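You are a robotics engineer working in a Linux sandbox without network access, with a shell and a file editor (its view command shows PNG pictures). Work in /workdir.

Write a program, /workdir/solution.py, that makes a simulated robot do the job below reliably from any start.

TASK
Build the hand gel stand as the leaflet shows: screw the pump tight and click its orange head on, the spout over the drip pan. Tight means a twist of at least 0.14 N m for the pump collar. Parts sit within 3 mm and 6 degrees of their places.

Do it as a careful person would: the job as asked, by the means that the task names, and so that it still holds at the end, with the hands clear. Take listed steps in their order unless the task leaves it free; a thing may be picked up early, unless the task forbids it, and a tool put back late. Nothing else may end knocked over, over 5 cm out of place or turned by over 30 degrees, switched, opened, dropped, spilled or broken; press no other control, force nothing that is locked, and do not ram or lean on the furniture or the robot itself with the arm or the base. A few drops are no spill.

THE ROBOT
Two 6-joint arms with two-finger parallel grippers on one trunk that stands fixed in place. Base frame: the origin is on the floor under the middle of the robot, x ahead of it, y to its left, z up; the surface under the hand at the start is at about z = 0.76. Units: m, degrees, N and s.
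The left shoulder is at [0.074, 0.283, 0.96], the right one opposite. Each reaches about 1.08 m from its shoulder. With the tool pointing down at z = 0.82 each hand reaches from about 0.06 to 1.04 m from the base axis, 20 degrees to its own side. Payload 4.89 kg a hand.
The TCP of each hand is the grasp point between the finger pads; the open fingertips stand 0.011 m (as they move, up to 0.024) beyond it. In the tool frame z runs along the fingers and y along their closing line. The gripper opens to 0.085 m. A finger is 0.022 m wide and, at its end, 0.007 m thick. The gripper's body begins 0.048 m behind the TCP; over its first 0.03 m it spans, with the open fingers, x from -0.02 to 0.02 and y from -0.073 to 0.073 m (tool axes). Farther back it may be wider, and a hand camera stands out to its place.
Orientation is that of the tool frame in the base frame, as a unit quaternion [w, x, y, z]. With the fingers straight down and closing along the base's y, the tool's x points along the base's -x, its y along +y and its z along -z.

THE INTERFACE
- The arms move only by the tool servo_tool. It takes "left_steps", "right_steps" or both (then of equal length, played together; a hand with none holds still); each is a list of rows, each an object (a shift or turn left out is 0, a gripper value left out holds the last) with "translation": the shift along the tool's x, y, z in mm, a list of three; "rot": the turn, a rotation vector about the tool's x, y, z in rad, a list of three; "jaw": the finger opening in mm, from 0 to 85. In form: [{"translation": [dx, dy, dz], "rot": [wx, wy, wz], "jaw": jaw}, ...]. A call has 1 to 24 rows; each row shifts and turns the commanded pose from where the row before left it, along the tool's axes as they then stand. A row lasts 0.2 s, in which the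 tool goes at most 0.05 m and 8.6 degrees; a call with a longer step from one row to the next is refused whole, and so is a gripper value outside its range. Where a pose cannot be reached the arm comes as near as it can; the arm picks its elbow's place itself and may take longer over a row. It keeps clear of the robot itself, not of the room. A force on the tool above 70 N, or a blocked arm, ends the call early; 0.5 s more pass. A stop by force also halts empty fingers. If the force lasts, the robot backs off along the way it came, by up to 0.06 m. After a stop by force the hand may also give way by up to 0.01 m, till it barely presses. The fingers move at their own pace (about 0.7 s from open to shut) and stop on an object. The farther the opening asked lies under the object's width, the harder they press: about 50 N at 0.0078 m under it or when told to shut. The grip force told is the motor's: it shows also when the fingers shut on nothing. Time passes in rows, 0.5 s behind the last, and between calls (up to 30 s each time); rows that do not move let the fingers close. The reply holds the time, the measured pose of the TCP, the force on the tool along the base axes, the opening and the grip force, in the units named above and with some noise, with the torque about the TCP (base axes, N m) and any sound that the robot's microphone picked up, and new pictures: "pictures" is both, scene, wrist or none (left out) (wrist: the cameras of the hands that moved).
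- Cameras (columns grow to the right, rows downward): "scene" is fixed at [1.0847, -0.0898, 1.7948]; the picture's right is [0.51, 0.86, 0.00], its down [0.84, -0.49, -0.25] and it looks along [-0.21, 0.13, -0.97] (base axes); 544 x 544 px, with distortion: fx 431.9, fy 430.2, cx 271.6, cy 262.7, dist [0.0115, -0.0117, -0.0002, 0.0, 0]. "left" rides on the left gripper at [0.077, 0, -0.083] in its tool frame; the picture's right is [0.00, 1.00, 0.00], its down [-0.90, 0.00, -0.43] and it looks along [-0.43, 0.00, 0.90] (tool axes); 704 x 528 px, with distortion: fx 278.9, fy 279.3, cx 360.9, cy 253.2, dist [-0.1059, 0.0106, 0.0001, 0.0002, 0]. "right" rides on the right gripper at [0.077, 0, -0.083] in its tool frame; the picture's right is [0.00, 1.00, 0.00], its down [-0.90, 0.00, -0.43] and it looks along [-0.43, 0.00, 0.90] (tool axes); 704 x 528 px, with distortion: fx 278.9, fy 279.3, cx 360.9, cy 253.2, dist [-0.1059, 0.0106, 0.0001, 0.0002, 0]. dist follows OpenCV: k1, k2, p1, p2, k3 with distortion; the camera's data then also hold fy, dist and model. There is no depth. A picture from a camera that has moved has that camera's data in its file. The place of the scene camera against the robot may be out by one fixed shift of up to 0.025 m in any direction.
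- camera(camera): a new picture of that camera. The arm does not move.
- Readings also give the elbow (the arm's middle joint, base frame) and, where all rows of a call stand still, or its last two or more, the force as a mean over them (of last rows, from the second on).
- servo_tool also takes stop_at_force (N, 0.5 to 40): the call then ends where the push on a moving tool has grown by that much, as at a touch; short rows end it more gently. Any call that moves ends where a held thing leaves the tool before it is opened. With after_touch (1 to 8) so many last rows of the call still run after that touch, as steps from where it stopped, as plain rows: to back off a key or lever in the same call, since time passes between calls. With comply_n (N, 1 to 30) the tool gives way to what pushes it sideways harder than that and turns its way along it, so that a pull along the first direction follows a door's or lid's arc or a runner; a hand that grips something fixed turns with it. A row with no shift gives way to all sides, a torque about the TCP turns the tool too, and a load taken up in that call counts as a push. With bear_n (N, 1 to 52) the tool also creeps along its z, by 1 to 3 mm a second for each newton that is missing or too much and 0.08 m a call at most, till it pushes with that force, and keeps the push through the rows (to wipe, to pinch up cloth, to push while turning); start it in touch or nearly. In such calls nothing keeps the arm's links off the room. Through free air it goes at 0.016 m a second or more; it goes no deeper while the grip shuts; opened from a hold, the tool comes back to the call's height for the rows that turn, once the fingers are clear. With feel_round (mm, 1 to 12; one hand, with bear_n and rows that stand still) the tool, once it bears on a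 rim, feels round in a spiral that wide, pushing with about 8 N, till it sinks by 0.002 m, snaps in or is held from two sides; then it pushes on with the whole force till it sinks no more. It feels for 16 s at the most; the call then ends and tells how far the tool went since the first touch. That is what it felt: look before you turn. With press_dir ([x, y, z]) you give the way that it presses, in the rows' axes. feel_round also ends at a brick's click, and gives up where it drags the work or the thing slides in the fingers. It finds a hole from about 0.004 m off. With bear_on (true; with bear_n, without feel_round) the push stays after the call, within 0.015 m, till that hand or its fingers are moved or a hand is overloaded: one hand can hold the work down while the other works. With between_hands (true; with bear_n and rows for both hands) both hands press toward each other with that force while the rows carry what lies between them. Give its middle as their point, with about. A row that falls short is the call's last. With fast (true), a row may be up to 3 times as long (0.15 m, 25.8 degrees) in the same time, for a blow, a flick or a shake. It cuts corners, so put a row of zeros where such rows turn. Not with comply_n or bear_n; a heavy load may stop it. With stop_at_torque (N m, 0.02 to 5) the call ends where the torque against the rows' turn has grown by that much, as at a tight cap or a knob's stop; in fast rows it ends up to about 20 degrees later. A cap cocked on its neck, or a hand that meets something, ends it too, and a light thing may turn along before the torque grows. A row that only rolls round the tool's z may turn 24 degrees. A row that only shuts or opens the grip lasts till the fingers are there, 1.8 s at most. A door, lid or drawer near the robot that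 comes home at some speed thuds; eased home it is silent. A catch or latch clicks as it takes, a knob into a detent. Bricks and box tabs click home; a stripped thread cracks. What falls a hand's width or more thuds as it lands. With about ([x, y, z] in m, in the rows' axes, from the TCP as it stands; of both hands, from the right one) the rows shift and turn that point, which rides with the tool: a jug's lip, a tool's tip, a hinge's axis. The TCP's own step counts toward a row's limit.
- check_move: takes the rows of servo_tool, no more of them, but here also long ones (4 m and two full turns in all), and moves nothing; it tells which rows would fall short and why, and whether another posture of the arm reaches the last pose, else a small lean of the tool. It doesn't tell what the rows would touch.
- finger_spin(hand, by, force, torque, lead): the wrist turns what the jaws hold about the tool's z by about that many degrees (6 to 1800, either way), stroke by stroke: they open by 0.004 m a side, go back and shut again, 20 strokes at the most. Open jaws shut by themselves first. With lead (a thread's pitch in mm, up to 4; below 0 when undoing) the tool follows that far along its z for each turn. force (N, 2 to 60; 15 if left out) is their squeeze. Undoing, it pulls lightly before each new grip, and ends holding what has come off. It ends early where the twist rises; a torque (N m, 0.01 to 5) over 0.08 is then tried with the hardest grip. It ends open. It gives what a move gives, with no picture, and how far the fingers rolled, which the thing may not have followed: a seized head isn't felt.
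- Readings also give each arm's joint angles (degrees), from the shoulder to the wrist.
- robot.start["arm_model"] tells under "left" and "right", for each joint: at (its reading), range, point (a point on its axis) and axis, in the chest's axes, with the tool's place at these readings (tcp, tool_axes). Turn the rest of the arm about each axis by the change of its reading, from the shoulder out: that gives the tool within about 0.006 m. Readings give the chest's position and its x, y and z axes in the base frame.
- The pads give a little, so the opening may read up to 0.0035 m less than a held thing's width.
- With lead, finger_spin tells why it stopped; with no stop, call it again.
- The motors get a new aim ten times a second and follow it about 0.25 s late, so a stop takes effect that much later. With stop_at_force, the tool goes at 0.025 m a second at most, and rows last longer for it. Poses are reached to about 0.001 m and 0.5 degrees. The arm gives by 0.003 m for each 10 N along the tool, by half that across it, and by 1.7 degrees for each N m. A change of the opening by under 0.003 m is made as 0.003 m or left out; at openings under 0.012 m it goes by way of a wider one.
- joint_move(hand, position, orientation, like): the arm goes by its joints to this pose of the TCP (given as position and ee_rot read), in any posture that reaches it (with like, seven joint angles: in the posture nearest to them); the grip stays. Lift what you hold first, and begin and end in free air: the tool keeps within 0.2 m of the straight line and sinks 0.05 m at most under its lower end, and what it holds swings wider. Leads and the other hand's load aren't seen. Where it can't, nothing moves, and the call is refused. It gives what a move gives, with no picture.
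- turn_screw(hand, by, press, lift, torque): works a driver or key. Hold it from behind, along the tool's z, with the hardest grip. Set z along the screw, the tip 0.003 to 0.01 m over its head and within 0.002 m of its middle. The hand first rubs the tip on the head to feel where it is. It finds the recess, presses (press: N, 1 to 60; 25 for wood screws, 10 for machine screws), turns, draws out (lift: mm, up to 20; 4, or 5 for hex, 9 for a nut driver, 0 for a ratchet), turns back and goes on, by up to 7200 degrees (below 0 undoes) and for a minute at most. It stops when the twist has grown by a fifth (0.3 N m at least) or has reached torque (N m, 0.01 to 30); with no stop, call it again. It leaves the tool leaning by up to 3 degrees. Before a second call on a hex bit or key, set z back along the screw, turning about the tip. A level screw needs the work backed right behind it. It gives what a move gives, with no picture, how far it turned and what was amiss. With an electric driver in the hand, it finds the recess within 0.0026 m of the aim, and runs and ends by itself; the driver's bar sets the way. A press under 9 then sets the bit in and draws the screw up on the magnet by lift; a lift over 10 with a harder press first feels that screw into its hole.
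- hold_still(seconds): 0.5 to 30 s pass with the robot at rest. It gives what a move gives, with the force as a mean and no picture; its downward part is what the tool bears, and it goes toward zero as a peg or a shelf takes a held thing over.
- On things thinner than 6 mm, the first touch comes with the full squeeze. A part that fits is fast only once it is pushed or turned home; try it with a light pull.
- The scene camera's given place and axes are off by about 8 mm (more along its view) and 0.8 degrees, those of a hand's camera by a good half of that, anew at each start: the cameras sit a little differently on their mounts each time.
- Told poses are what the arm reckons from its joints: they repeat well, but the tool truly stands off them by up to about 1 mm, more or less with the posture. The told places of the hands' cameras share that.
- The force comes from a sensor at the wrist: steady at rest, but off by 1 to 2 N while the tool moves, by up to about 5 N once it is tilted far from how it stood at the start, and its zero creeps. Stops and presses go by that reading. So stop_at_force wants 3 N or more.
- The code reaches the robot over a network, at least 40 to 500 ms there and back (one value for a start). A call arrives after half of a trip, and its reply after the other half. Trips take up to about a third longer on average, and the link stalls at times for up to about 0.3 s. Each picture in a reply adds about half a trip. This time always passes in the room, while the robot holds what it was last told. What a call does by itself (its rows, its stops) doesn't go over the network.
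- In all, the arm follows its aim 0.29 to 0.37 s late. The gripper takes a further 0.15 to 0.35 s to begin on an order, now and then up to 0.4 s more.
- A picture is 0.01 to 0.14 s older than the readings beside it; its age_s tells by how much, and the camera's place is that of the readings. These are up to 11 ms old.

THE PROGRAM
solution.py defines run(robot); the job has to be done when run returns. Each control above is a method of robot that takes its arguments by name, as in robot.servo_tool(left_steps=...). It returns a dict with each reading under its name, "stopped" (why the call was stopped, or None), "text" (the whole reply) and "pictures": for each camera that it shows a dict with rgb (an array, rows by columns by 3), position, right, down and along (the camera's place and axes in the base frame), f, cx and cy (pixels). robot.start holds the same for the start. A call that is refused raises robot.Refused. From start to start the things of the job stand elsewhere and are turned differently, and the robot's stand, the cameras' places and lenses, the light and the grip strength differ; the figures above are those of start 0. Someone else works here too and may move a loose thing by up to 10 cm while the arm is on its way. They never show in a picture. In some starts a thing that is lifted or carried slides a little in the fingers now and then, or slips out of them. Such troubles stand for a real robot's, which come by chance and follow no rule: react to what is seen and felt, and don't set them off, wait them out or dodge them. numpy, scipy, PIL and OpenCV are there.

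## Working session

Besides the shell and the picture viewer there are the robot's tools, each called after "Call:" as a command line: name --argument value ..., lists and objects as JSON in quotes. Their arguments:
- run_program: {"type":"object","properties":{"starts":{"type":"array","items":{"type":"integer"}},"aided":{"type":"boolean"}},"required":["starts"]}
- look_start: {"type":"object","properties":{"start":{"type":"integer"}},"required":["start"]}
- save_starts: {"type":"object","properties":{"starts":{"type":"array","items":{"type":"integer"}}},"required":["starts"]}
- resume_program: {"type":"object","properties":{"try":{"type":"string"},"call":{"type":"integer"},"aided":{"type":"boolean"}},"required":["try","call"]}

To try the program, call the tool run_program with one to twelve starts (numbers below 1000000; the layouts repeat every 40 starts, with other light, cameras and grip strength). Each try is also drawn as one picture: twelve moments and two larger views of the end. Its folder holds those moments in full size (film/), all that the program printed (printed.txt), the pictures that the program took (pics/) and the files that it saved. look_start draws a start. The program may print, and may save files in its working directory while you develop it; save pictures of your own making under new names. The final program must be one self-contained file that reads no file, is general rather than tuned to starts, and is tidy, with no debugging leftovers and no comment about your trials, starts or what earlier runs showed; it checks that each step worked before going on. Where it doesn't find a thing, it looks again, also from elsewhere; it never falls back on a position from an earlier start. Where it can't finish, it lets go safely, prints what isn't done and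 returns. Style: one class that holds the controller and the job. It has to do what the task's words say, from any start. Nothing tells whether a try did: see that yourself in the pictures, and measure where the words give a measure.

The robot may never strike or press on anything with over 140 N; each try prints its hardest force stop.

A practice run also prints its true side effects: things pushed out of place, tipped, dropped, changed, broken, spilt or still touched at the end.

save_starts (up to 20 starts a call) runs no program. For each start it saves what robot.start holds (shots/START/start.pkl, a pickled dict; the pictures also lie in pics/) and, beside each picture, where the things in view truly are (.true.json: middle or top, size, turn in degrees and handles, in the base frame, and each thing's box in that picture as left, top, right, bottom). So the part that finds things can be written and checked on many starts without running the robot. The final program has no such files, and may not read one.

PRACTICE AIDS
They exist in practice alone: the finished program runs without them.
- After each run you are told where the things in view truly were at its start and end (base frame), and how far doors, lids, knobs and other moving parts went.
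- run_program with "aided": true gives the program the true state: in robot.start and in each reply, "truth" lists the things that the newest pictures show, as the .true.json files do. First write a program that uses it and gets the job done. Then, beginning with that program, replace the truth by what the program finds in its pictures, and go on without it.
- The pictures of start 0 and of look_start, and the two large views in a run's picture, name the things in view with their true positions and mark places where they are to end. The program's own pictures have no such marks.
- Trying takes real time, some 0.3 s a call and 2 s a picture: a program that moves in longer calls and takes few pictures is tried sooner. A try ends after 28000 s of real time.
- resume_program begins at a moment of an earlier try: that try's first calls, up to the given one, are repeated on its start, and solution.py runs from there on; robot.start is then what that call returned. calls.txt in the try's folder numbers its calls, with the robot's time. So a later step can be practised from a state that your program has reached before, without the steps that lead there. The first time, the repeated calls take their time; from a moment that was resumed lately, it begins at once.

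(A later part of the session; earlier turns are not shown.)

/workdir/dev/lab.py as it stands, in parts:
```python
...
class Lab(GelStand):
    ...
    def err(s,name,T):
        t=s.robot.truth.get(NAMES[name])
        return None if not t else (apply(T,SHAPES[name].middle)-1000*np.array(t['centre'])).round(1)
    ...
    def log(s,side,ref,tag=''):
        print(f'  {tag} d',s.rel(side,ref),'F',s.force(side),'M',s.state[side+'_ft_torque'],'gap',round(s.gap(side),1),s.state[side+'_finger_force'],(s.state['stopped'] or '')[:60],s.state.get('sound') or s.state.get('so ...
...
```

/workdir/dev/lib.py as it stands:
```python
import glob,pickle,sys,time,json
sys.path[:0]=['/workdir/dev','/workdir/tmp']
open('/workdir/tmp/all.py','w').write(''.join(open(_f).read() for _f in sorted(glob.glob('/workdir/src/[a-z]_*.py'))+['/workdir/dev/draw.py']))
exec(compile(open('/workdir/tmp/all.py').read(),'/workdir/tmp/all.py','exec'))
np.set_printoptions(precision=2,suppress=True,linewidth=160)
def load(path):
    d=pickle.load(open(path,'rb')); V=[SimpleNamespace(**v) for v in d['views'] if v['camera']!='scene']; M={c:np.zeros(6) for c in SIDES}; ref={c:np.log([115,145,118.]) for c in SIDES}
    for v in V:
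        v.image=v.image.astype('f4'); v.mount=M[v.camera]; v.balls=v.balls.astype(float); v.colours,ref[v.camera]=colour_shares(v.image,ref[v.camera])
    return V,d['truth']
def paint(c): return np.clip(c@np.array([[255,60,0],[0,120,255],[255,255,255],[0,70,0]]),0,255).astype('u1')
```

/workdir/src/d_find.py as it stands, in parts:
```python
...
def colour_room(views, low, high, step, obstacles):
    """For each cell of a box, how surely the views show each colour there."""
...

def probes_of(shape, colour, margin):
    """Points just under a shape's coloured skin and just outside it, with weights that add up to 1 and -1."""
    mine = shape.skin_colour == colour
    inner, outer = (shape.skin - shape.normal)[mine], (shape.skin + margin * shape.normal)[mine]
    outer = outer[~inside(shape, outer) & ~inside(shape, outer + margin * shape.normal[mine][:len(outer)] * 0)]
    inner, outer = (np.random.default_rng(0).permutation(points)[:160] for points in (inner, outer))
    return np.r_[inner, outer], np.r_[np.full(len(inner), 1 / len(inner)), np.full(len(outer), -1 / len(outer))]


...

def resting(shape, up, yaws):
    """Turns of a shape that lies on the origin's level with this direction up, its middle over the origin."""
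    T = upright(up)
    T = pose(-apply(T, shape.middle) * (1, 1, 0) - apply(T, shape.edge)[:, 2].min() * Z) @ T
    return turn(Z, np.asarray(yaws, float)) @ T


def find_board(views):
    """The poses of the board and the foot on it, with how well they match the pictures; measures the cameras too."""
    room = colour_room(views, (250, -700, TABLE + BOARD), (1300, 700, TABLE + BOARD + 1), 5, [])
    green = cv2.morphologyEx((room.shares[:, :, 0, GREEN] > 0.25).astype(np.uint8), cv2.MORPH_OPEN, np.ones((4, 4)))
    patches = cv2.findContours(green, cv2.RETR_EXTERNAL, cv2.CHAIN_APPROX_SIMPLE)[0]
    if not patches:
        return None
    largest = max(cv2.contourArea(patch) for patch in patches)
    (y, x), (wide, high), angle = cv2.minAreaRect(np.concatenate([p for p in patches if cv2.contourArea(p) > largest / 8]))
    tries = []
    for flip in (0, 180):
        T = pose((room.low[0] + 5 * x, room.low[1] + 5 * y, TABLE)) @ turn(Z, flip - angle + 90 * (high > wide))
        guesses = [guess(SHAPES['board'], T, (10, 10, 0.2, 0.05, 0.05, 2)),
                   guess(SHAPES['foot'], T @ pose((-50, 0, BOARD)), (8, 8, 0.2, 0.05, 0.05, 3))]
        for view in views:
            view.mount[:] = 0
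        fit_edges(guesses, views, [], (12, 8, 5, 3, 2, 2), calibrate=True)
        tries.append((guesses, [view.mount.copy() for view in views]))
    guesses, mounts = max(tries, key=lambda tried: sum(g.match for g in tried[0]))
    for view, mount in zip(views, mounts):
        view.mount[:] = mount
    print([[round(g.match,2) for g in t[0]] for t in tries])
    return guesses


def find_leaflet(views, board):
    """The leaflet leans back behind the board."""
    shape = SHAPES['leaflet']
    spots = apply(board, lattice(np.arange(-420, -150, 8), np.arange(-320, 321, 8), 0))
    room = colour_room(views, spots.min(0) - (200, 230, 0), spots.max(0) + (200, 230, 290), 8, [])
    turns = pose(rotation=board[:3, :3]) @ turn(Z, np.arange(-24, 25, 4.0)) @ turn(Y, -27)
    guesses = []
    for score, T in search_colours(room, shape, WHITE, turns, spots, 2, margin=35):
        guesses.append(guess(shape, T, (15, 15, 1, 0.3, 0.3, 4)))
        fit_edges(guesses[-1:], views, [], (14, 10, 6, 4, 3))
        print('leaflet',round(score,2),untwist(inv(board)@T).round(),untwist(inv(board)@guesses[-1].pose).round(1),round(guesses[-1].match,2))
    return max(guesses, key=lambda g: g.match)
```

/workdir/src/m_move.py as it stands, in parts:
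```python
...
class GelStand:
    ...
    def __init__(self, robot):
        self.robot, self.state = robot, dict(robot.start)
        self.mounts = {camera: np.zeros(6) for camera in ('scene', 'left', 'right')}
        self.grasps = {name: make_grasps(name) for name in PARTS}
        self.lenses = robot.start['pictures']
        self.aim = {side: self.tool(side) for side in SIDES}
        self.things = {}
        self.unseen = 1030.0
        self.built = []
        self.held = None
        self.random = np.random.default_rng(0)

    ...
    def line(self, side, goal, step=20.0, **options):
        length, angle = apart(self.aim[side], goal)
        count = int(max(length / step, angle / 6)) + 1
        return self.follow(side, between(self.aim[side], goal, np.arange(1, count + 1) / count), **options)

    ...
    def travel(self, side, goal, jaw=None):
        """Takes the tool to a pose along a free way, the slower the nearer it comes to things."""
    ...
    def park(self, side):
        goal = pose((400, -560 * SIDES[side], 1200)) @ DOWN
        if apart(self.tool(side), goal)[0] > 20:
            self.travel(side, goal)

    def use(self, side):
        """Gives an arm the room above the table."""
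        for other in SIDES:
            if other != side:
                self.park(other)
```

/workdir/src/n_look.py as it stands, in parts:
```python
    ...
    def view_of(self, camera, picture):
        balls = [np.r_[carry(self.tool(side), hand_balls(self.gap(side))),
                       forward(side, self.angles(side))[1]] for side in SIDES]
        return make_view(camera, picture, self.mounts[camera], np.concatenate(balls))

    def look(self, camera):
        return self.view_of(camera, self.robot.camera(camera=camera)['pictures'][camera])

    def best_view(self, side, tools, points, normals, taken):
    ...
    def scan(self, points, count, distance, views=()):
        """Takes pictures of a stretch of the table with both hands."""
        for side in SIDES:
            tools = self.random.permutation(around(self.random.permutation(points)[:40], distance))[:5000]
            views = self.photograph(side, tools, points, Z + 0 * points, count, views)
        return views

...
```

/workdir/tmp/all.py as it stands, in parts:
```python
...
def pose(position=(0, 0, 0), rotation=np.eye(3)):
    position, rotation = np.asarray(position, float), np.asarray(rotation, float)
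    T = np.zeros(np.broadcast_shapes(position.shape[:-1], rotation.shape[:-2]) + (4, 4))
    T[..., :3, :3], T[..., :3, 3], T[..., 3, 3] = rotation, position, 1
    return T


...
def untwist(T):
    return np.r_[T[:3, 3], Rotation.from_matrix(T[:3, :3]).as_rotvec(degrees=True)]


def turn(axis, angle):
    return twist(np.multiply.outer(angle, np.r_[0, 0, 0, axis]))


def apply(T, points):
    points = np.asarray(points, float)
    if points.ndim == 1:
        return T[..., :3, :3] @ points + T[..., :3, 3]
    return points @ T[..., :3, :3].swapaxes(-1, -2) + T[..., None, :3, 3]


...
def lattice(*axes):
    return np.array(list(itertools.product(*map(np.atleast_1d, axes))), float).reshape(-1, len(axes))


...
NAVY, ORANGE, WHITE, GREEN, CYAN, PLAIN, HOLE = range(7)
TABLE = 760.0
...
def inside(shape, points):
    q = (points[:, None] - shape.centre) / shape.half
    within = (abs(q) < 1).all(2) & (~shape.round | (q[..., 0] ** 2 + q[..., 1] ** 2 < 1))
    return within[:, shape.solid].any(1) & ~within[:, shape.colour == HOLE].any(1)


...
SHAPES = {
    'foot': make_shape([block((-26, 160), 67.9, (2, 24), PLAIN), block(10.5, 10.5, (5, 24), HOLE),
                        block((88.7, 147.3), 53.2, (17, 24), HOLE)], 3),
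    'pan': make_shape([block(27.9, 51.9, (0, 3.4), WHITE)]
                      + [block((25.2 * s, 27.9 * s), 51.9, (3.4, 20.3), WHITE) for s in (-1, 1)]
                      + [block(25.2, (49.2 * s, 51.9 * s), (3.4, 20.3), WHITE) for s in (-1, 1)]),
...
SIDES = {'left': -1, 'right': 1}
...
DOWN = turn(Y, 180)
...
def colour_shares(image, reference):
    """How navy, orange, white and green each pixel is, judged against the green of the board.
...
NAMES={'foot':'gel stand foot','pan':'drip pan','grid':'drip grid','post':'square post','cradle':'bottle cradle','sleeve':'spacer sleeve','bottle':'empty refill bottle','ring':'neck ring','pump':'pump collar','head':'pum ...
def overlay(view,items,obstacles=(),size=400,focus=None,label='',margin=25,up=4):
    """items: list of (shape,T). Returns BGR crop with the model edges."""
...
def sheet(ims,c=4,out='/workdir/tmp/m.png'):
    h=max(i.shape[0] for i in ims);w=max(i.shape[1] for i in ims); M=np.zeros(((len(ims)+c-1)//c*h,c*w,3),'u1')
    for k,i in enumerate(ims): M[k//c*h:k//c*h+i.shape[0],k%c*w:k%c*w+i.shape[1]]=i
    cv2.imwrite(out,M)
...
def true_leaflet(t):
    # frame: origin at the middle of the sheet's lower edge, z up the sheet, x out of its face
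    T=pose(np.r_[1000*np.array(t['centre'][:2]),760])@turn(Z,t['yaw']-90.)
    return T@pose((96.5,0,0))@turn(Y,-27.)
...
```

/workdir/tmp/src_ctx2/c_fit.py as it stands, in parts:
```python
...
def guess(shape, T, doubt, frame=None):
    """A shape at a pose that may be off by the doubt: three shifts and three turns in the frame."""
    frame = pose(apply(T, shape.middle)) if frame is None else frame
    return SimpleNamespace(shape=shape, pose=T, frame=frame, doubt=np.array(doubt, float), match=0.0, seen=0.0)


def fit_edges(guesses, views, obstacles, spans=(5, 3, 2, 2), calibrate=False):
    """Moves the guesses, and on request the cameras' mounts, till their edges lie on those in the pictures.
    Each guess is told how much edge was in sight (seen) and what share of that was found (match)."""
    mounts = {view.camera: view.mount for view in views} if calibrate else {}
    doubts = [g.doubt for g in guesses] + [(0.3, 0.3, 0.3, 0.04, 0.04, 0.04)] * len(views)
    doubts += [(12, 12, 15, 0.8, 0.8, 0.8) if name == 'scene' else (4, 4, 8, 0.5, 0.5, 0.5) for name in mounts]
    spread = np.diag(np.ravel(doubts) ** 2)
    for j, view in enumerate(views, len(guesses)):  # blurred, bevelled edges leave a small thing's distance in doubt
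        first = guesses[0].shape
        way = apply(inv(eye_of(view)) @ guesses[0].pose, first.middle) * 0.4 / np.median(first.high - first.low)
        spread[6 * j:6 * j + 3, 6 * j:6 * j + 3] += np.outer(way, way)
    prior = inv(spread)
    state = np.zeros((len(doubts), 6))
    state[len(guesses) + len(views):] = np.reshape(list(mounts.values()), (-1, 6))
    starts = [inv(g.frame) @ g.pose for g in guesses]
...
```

View /workdir/tmp/m.png

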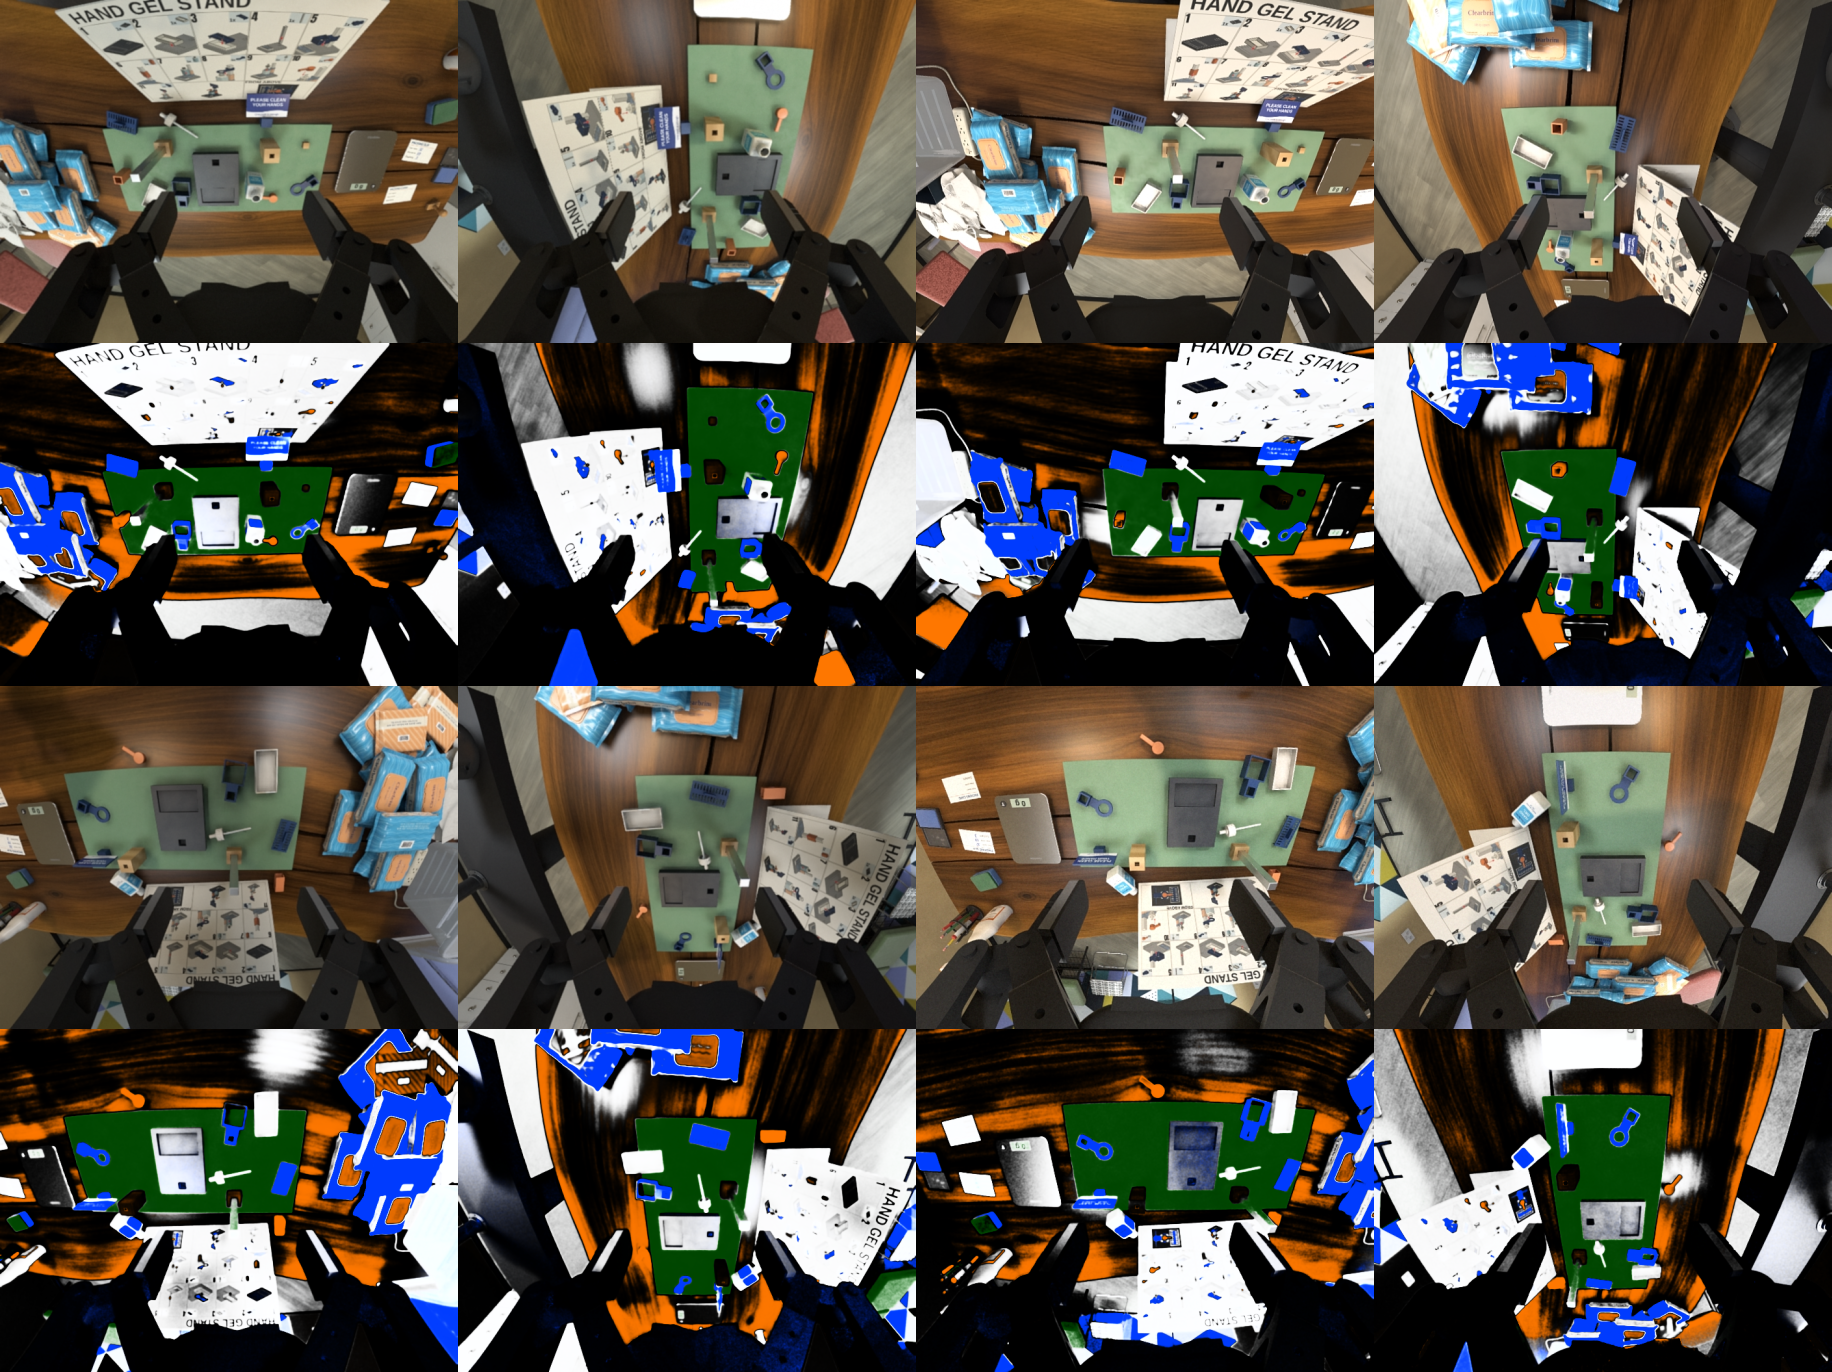

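```bash
cd /workdir; python - <<'E'
import re
s=open('src/d_find.py').read()
a=s.index('def probes_of'); b=s.index('def resting')
s=s[:a]+'''def make_probes(inner, outer):
    """Points where a colour should be and points where it should not, with weights that add up to 1 and -1."""
    groups = [np.random.default_rng(0).permutation(points)[:160] for points in (inner, outer)]
    weights = [np.full(len(points), sign / len(points)) for points, sign in zip(groups, (1, -1))]
    return SimpleNamespace(points=np.concatenate(groups), weights=np.concatenate(weights))


def probes_of(shape, colour):
    mine = shape.skin_colour == colour
    outer = (shape.skin + 7 * shape.normal)[mine]
    return make_probes((shape.skin - shape.normal)[mine], outer[~inside(shape, outer)])


def search_colours(room, probes, colour, turns, spots, count):
    """The poses, of the turns at the spots, in which the probes best fit a patch of the colour; best first."""
    reach = norm(apply(turns, probes.points), axis=2).max()
    pad = int(reach / room.step) + 3
    padded = np.pad(room.shares[..., colour], pad)
    strides = np.array(padded.strides) // padded.itemsize
    first = (np.round((spots - room.low) / room.step).astype(int) + pad) @ strides
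    offsets = np.round(apply(turns, probes.points) / room.step).astype(int) @ strides
    scores = np.array([padded.ravel()[first[:, None] + offset] @ probes.weights for offset in offsets])
    found = []
    for _ in range(count):
        k, at = np.unravel_index(scores.argmax(), scores.shape)
        found.append((scores[k, at], pose(spots[at]) @ turns[k]))
        alike = abs(turns[:, :3, :3] - turns[k, :3, :3]).max((1, 2)) < 0.7
        scores[np.ix_(alike, norm(spots - spots[at], axis=1) < reach / 3)] = -1
    return found


'''+s[b:]
a=s.index('def find_leaflet')
s=s[:a]+'''def find_leaflet(views, board):
    """The leaflet leans back behind the board; its lower half shows best against the table."""
    spots = apply(board, lattice(np.arange(-360, -150, 6), np.arange(-280, 281, 6), 0))
    room = colour_room(views, spots.min(0) - (150, 270, 0), spots.max(0) + (150, 270, 150), 6, [])
    heights = np.arange(8, 150, 12)
    rim = np.r_[lattice(0, (-222, -235, 222, 235), heights), lattice((12, 24), np.arange(-200, 201, 16), -6)]
    probes = make_probes(np.r_[lattice(0, (-198, -185, 185, 198), heights), lattice(0, np.arange(-180, 181, 20), (10, 25, 90))], rim)
    turns = pose(rotation=board[:3, :3]) @ turn(Z, np.arange(-15, 16, 3.0)) @ turn(Y, -27)
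    score, T = search_colours(room, probes, WHITE, turns, spots, 1)[0]
    found = guess(SHAPES['leaflet'], T, (8, 8, 0.5, 0.2, 0.2, 2), pose(T[:3, 3]))
    fit_edges([found], views, [], (8, 6, 4, 3))
    found.score = score
    return found
'''
s=s.replace("    print([[round(g.match,2) for g in t[0]] for t in tries])\n","")
open('src/d_find.py','w').write(s)
s=open('src/c_fit.py').read()
s=s.replace("""    doubts += [(12, 12, 15, 0.8, 0.8, 0.8) if name == 'scene' else (4, 4, 8, 0.5, 0.5, 0.5) for name in mounts]
""","""    doubts += [(4, 4, 8, 0.5, 0.5, 0.5)] * len(mounts)
""")
open('src/c_fit.py','w').write(s)
E
cat > tmp/t8.py <<'E'
exec(open('/workdir/dev/lib.py').read())
ims=[]
for p in ('028_start26','028_start22'):
    V,t=load(f'runs/{p}/survey.pkl'); V=V[:4]; t0=time.time()
    b,f=find_board(V)
    l=find_leaflet(V,b.pose); print(time.time()-t0,l.score,l.match,untwist(inv(b.pose)@l.pose))
    if NAMES['leaflet'] in t: print('true',untwist(inv(b.pose)@true_leaflet(t[NAMES['leaflet']])))
    g=guess(l.shape,l.pose,(10,10,10,1,5,2),l.pose); fit_edges([g],V,[],(8,6,4,3,2)); print(' free',untwist(inv(b.pose)@g.pose),g.match)
    ims+=[overlay(v,[(g.shape,g.pose) for g in (l,)],size=400) for v in V]
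sheet(ims,4)
E
python tmp/t8.py
```

```text
0.6071310043334961 0.5973943715672518 0.4432339982255154 [-223.89   40.25   -0.72    0.08  -26.48    0.15]
true [-224.56   41.14   -0.02    0.02  -26.99    0.01]
 free [-223.78   40.43   -5.36    0.05  -26.68    0.11] 0.4670345519060856
0.5688610076904297 0.43779771666850426 0.6903164800972168 [-212.41  -53.77    0.15    0.67  -27.57    3.23]
 free [-211.47  -54.17    0.91    0.67  -29.23    3.32] 0.7639101448601362
```

```bash
cd /workdir; python - <<'E'
s=open('src/m_move.py').read()
s=s.replace("""        self.mounts = {camera: np.zeros(6) for camera in ('scene', 'left', 'right')}
""","""        self.mounts = {side: np.zeros(6) for side in SIDES}
        self.greens = {side: np.log((115, 145, 118)) for side in SIDES}
""")
open('src/m_move.py','w').write(s)
s=open('src/n_look.py').read()
s=s.replace("""    def look(self, camera):
        return self.view_of(camera, self.robot.camera(camera=camera)['pictures'][camera])
""","""    def look(self, side):
        view = self.view_of(side, self.robot.camera(camera=side)['pictures'][side])
        view.colours, self.greens[side] = colour_shares(view.image, self.greens[side])
        return view
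""")
open('src/n_look.py','w').write(s)
E
cat > dev/x1.py <<'E'
def pack(v):
    d=dict(vars(v)); d['image']=v.image.astype('u1'); d['colours']=None; d['balls']=v.balls.astype('f4'); return d
def run(robot):
    J=Lab(robot); t0=time.process_time()
    for side in SIDES: J.line(side,pose(60*Z)@J.aim[side])
    for side in SIDES: J.park(side)
    views=[]
    for side,s in SIDES.items():
        J.use(side)
        for goal in (pose((640,-130*s,1190))@DOWN, pose((700,-260*s,1170))@turn(Z,90*s)@DOWN):
            J.travel(side,goal); views.append(J.look(side))
    b,f=find_board(views); l=find_leaflet(views,b.pose); B=b.pose
    J.things.update(board=B,foot=f.pose,leaflet=l.pose); J.unseen=970
    try:
        views=J.scan(apply(B,lattice(np.arange(-240,241,40),np.arange(-420,461,44),20)),6,330,views)
    finally:
        t=J.robot.truth
        pickle.dump(dict(views=[pack(v) for v in views],truth=t),open('survey.pkl','wb'))
        print('board',round(b.match,2),round(f.match,2),J.err('foot',f.pose),'leaflet',round(l.score,2),round(l.match,2),untwist(inv(true_leaflet(t[NAMES['leaflet']]))@l.pose) if NAMES['leaflet'] in t else None)
        print('cpu',time.process_time()-t0,'calls',J.robot.n,len(J.robot.truth),'clock',J.state['clock'])
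E
dev/build.sh dev/draw.py dev/lab.py dev/x1.py
```

```text
(no output)
```

Call:
run_program --starts '[0,3,8,9]' --aided true

```text
start 0: the program ran to its end; ended at 115 s after 41 calls; force stops 0; side effects: none; picture: runs/029_start0/film.png
truly, at the start (base frame, m): drip pan middle [0.968, -0.139, 0.777], turned -96.0 degrees; drip grid middle [0.802, -0.284, 0.78], turned -129.0 degrees; square post middle [0.695, -0.08, 0.866], turned 90.0 degrees; bottle cradle middle [0.852, -0.089, 0.786], turned -122.0 degrees; spacer sleeve middle [0.597, -0.189, 0.774], turned -108.0 degrees; empty refill bottle middle [0.802, 0.277, 0.826], turned -63.0 degrees; neck ring middle [0.866, 0.396, 0.781], turned 100.0 degrees; hand gel sign middle [0.642, 0.334, 0.816], turned -113.0 degrees; pump collar middle [0.63, 0.186, 0.777], turned -42.0 degrees; pump head middle [0.989, 0.151, 0.769], turned -119.0 degrees; kitchen scale middle [0.76, 0.55, 0.769], turned 90.0 degrees; gel stand leaflet middle [0.461, 0.124, 0.893], turned 91.0 degrees; green parts board middle [0.79, 0.07, 0.808], turned 90.0 degrees; kitchen scale tare button middle [0.846, 0.605, 0.779], slid to -0.0 (shut 0.0, open 0.002); wet wipe pack middle [0.808, -0.515, 0.876], turned 93.0 degrees; gel stand foot middle [0.807, 0.07, 0.783], turned 90.0 degrees
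truly, at the end (base frame, m): drip pan middle [0.968, -0.139, 0.777], turned -96.0 degrees; drip grid middle [0.802, -0.284, 0.78], turned -129.0 degrees; square post middle [0.695, -0.08, 0.866], turned 90.0 degrees; bottle cradle middle [0.852, -0.089, 0.786], turned -122.0 degrees; spacer sleeve middle [0.597, -0.189, 0.774], turned -108.0 degrees; empty refill bottle middle [0.802, 0.277, 0.826], turned -63.0 degrees; neck ring middle [0.866, 0.396, 0.781], turned 100.0 degrees; hand gel sign middle [0.642, 0.334, 0.816], turned -113.0 degrees; pump collar middle [0.63, 0.186, 0.777], turned -42.0 degrees; pump head middle [0.989, 0.151, 0.769], turned -119.0 degrees; gel stand foot middle [0.807, 0.07, 0.783], turned 90.0 degrees; green parts board middle [0.79, 0.07, 0.808], turned 90.0 degrees; wet wipe pack middle [0.792, -0.412, 0.785], turned 176.0 degrees; wet wipe pack middle [0.898, -0.459, 0.836], turned 173.0 degrees; wet wipe pack middle [0.808, -0.515, 0.876], turned 93.0 degrees; spray bottle middle [0.42, 0.79, 0.895], turned -70.0 degrees
truly, parts that move: kitchen scale tare button slides from 0 (shut) to 2 (open) mm: -0 at the start, -0 to -0 on the way, -0 at the end
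board 0.84 0.81 [0.3 0.5 0.3] leaflet 0.6 0.69 [-0.78 -0.16  0.88  0.05 -0.81 -0.2 ]
cpu 2.409624494 calls 41 19 clock 114.2

start 3: the program ran to its end; ended at 104 s after 42 calls; force stops 0; side effects: none; picture: runs/029_start3/film.png
truly, at the start (base frame, m): drip pan middle [0.637, 0.259, 0.781], turned -173.0 degrees; drip grid middle [0.816, 0.358, 0.78], turned -104.0 degrees; square post middle [0.855, 0.18, 0.866], turned -90.0 degrees; bottle cradle middle [0.588, 0.116, 0.783], turned -158.0 degrees; spacer sleeve middle [0.822, 0.256, 0.799], turned 82.0 degrees; empty refill bottle middle [0.759, -0.169, 0.826], turned -175.0 degrees; neck ring middle [0.634, -0.222, 0.781], turned -78.0 degrees; hand gel sign middle [0.896, -0.223, 0.816], turned -87.0 degrees; pump collar middle [0.863, -0.088, 0.788], turned -25.0 degrees; pump head middle [0.722, 0.152, 0.78], turned -158.0 degrees; wet wipe pack middle [0.652, 0.559, 0.836], turned -7.0 degrees; gel stand foot middle [0.743, 0.03, 0.783], turned -90.0 degrees; wet wipe pack middle [0.484, 0.538, 0.785], turned -40.0 degrees; green parts board middle [0.76, 0.03, 0.808], turned -90.0 degrees; travel wipe sachet middle [0.503, 0.588, 0.815], turned -78.0 degrees; wet wipe pack middle [0.758, 0.512, 0.785], turned -4.0 degrees
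truly, at the end (base frame, m): drip pan middle [0.637, 0.259, 0.781], turned -173.0 degrees; drip grid middle [0.816, 0.358, 0.78], turned -104.0 degrees; square post middle [0.855, 0.18, 0.866], turned -90.0 degrees; bottle cradle middle [0.588, 0.116, 0.783], turned -158.0 degrees; spacer sleeve middle [0.822, 0.256, 0.799], turned 82.0 degrees; empty refill bottle middle [0.759, -0.169, 0.826], turned -175.0 degrees; neck ring middle [0.634, -0.222, 0.781], turned -78.0 degrees; hand gel sign middle [0.896, -0.223, 0.816], turned -87.0 degrees; pump collar middle [0.863, -0.088, 0.788], turned -25.0 degrees; pump head middle [0.722, 0.152, 0.78], turned -158.0 degrees; gel stand foot middle [0.743, 0.03, 0.783], turned -90.0 degrees; green parts board middle [0.76, 0.03, 0.808], turned -90.0 degrees; wet wipe pack middle [0.652, 0.559, 0.836], turned -7.0 degrees; wet wipe pack middle [0.758, 0.512, 0.785], turned -4.0 degrees; travel wipe sachet middle [0.503, 0.588, 0.815], turned -78.0 degrees; wet wipe pack middle [0.742, 0.615, 0.876], turned -87.0 degrees
truly, parts that move: kitchen scale tare button slides from 0 (shut) to 2 (open) mm: -0 at the start, -0 to -0 on the way, -0 at the end
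board 0.82 0.82 [0.7 0.1 0.4] leaflet 0.42 0.5 [-3.91  4.9   1.9  -0.09 -0.01  0.49]
cpu 2.4380286900000003 calls 42 17 clock 104.3

start 8: the program ran to its end; ended at 96 s after 40 calls; force stops 0; side effects: none; picture: runs/029_start8/film.png
truly, at the start (base frame, m): drip pan middle [0.88, -0.289, 0.781], turned -84.0 degrees; drip grid middle [0.622, -0.244, 0.785], turned -28.0 degrees; square post middle [0.645, -0.13, 0.866], turned 90.0 degrees; bottle cradle middle [0.894, -0.123, 0.786], turned 167.0 degrees; spacer sleeve middle [0.669, -0.376, 0.774], turned 7.0 degrees; empty refill bottle middle [0.712, 0.356, 0.826], turned 101.0 degrees; neck ring middle [0.917, 0.014, 0.777], turned -55.0 degrees; hand gel sign middle [0.547, 0.171, 0.795], turned -89.0 degrees; pump collar middle [0.617, 0.277, 0.788], turned -71.0 degrees; pump head middle [0.768, -0.107, 0.78], turned 49.0 degrees; gel stand leaflet middle [0.442, 0.024, 0.893], turned 91.0 degrees; wet wipe pack middle [0.758, -0.564, 0.876], turned 93.0 degrees; wet wipe pack middle [0.742, -0.462, 0.785], turned 176.0 degrees; wet wipe pack middle [0.638, -0.618, 0.834], turned 2.0 degrees; wet wipe pack middle [0.848, -0.509, 0.836], turned 173.0 degrees; green parts board middle [0.74, 0.02, 0.808], turned 90.0 degrees
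truly, at the end (base frame, m): drip pan middle [0.88, -0.289, 0.781], turned -84.0 degrees; drip grid middle [0.622, -0.244, 0.785], turned -28.0 degrees; square post middle [0.645, -0.13, 0.866], turned 90.0 degrees; bottle cradle middle [0.894, -0.123, 0.786], turned 167.0 degrees; spacer sleeve middle [0.669, -0.376, 0.774], turned 7.0 degrees; empty refill bottle middle [0.712, 0.356, 0.826], turned 101.0 degrees; neck ring middle [0.917, 0.014, 0.777], turned -55.0 degrees; hand gel sign middle [0.547, 0.171, 0.795], turned -89.0 degrees; pump collar middle [0.617, 0.277, 0.788], turned -71.0 degrees; pump head middle [0.768, -0.107, 0.78], turned 49.0 degrees; gel stand foot middle [0.757, 0.02, 0.783], turned 90.0 degrees; green parts board middle [0.74, 0.02, 0.808], turned 90.0 degrees; gel stand leaflet middle [0.442, 0.024, 0.893], turned 91.0 degrees; spray bottle middle [0.37, 0.74, 0.895], turned -70.0 degrees; wet wipe pack middle [0.742, -0.462, 0.785], turned 176.0 degrees
truly, parts that move: kitchen scale tare button slides from 0 (shut) to 2 (open) mm: -0 at the start, -0 to -0 on the way, -0 at the end
board 0.85 0.85 [-0.   0.4  0.5] leaflet 0.49 0.44 [-4.06  3.67  3.91  1.18 -0.48  1.1 ]
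cpu 2.5380348780000004 calls 40 17 clock 95.4

start 9: the program ran to its end; ended at 115 s after 44 calls; force stops 0; side effects: none; picture: runs/029_start9/film.png
truly, at the start (base frame, m): drip pan middle [0.524, 0.296, 0.77], turned 89.0 degrees; drip grid middle [0.858, 0.323, 0.78], turned -78.0 degrees; square post middle [0.805, 0.13, 0.866], turned -90.0 degrees; bottle cradle middle [0.629, 0.102, 0.786], turned -104.0 degrees; spacer sleeve middle [0.862, 0.214, 0.799], turned 68.0 degrees; empty refill bottle middle [0.828, -0.435, 0.802], turned 24.0 degrees; neck ring middle [0.64, -0.336, 0.781], turned -70.0 degrees; hand gel sign middle [0.778, -0.241, 0.816], turned -9.0 degrees; pump collar middle [0.902, -0.045, 0.777], turned -22.0 degrees; pump head middle [0.581, -0.136, 0.78], turned 115.0 degrees; wet wipe pack middle [0.602, 0.509, 0.836], turned -7.0 degrees; wet wipe pack middle [0.692, 0.565, 0.876], turned -87.0 degrees; kitchen scale middle [0.74, -0.5, 0.769], turned -90.0 degrees; wet wipe pack middle [0.708, 0.462, 0.785], turned -4.0 degrees; kitchen scale tare button middle [0.654, -0.555, 0.779], slid to -0.0 (shut 0.0, open 0.002); travel wipe sachet middle [0.453, 0.538, 0.815], turned -78.0 degrees
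truly, at the end (base frame, m): drip pan middle [0.524, 0.296, 0.77], turned 89.0 degrees; drip grid middle [0.858, 0.323, 0.78], turned -78.0 degrees; square post middle [0.805, 0.13, 0.866], turned -90.0 degrees; bottle cradle middle [0.629, 0.102, 0.786], turned -104.0 degrees; spacer sleeve middle [0.862, 0.214, 0.799], turned 68.0 degrees; empty refill bottle middle [0.828, -0.435, 0.802], turned 24.0 degrees; neck ring middle [0.64, -0.336, 0.781], turned -70.0 degrees; hand gel sign middle [0.778, -0.241, 0.816], turned -9.0 degrees; pump collar middle [0.902, -0.045, 0.777], turned -22.0 degrees; pump head middle [0.581, -0.136, 0.78], turned 115.0 degrees; gel stand foot middle [0.693, -0.02, 0.783], turned -90.0 degrees; green parts board middle [0.71, -0.02, 0.808], turned -90.0 degrees; kitchen scale middle [0.74, -0.5, 0.769], turned -90.0 degrees; travel wipe sachet middle [0.453, 0.538, 0.815], turned -78.0 degrees; kitchen scale tare button middle [0.654, -0.555, 0.779], slid to -0.0 (shut 0.0, open 0.002); wet wipe pack middle [0.602, 0.509, 0.836], turned -7.0 degrees
truly, parts that move: kitchen scale tare button slides from 0 (shut) to 2 (open) mm: -0 at the start, -0 to -0 on the way, -0 at the end
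board 0.87 0.81 [-0.   0.5  0.5] leaflet 0.44 0.64 [-2.55 -0.66  1.29  0.2  -0.41  0.57]
cpu 2.519793976 calls 44 17 clock 114.0
```

```bash
cd /workdir; cat > tmp/t10.py <<'E'
exec(open('/workdir/dev/lib.py').read())
import sys
V,t=load(sys.argv[1]+'/survey.pkl')
ims=[cv2.resize(v.image[:400,:,::-1].astype('u1'),None,fx=.66,fy=.66,interpolation=cv2.INTER_AREA) for v in V[4:]]
t0=time.time()
b,f=find_board(V[:4]); fit_edges([b,f],V,[],(4,3,2,2),calibrate=True); print(time.time()-t0,b.match,f.match,V[0].mount,V[-1].mount)
B=b.pose; c=apply(B,lattice((-270,250),(-440,480),0)); 
room=colour_room(V,np.r_[c.min(0)[:2],TABLE+1],np.r_[c.max(0)[:2],TABLE+125],3,[(SHAPES['board'],B),(SHAPES['foot'],f.pose)]); print(time.time()-t0,room.shares.shape)
for z in (3,6,10,20):
    ims.append(cv2.resize(paint(room.shares[:,:,z])[::-1,::-1],None,fx=1.45,fy=1.45))
sheet(ims,4)
E
python tmp/t10.py runs/029_start8
```

```text
0.8874800205230713 0.7871815771771443 0.8509153176971783 [-0.37 -3.32  9.72  0.49  0.01 -0.74] [ 0.86  1.62 -0.49 -0.4   0.07 -0.27]
4.264298677444458 (176, 308, 44, 4)
```

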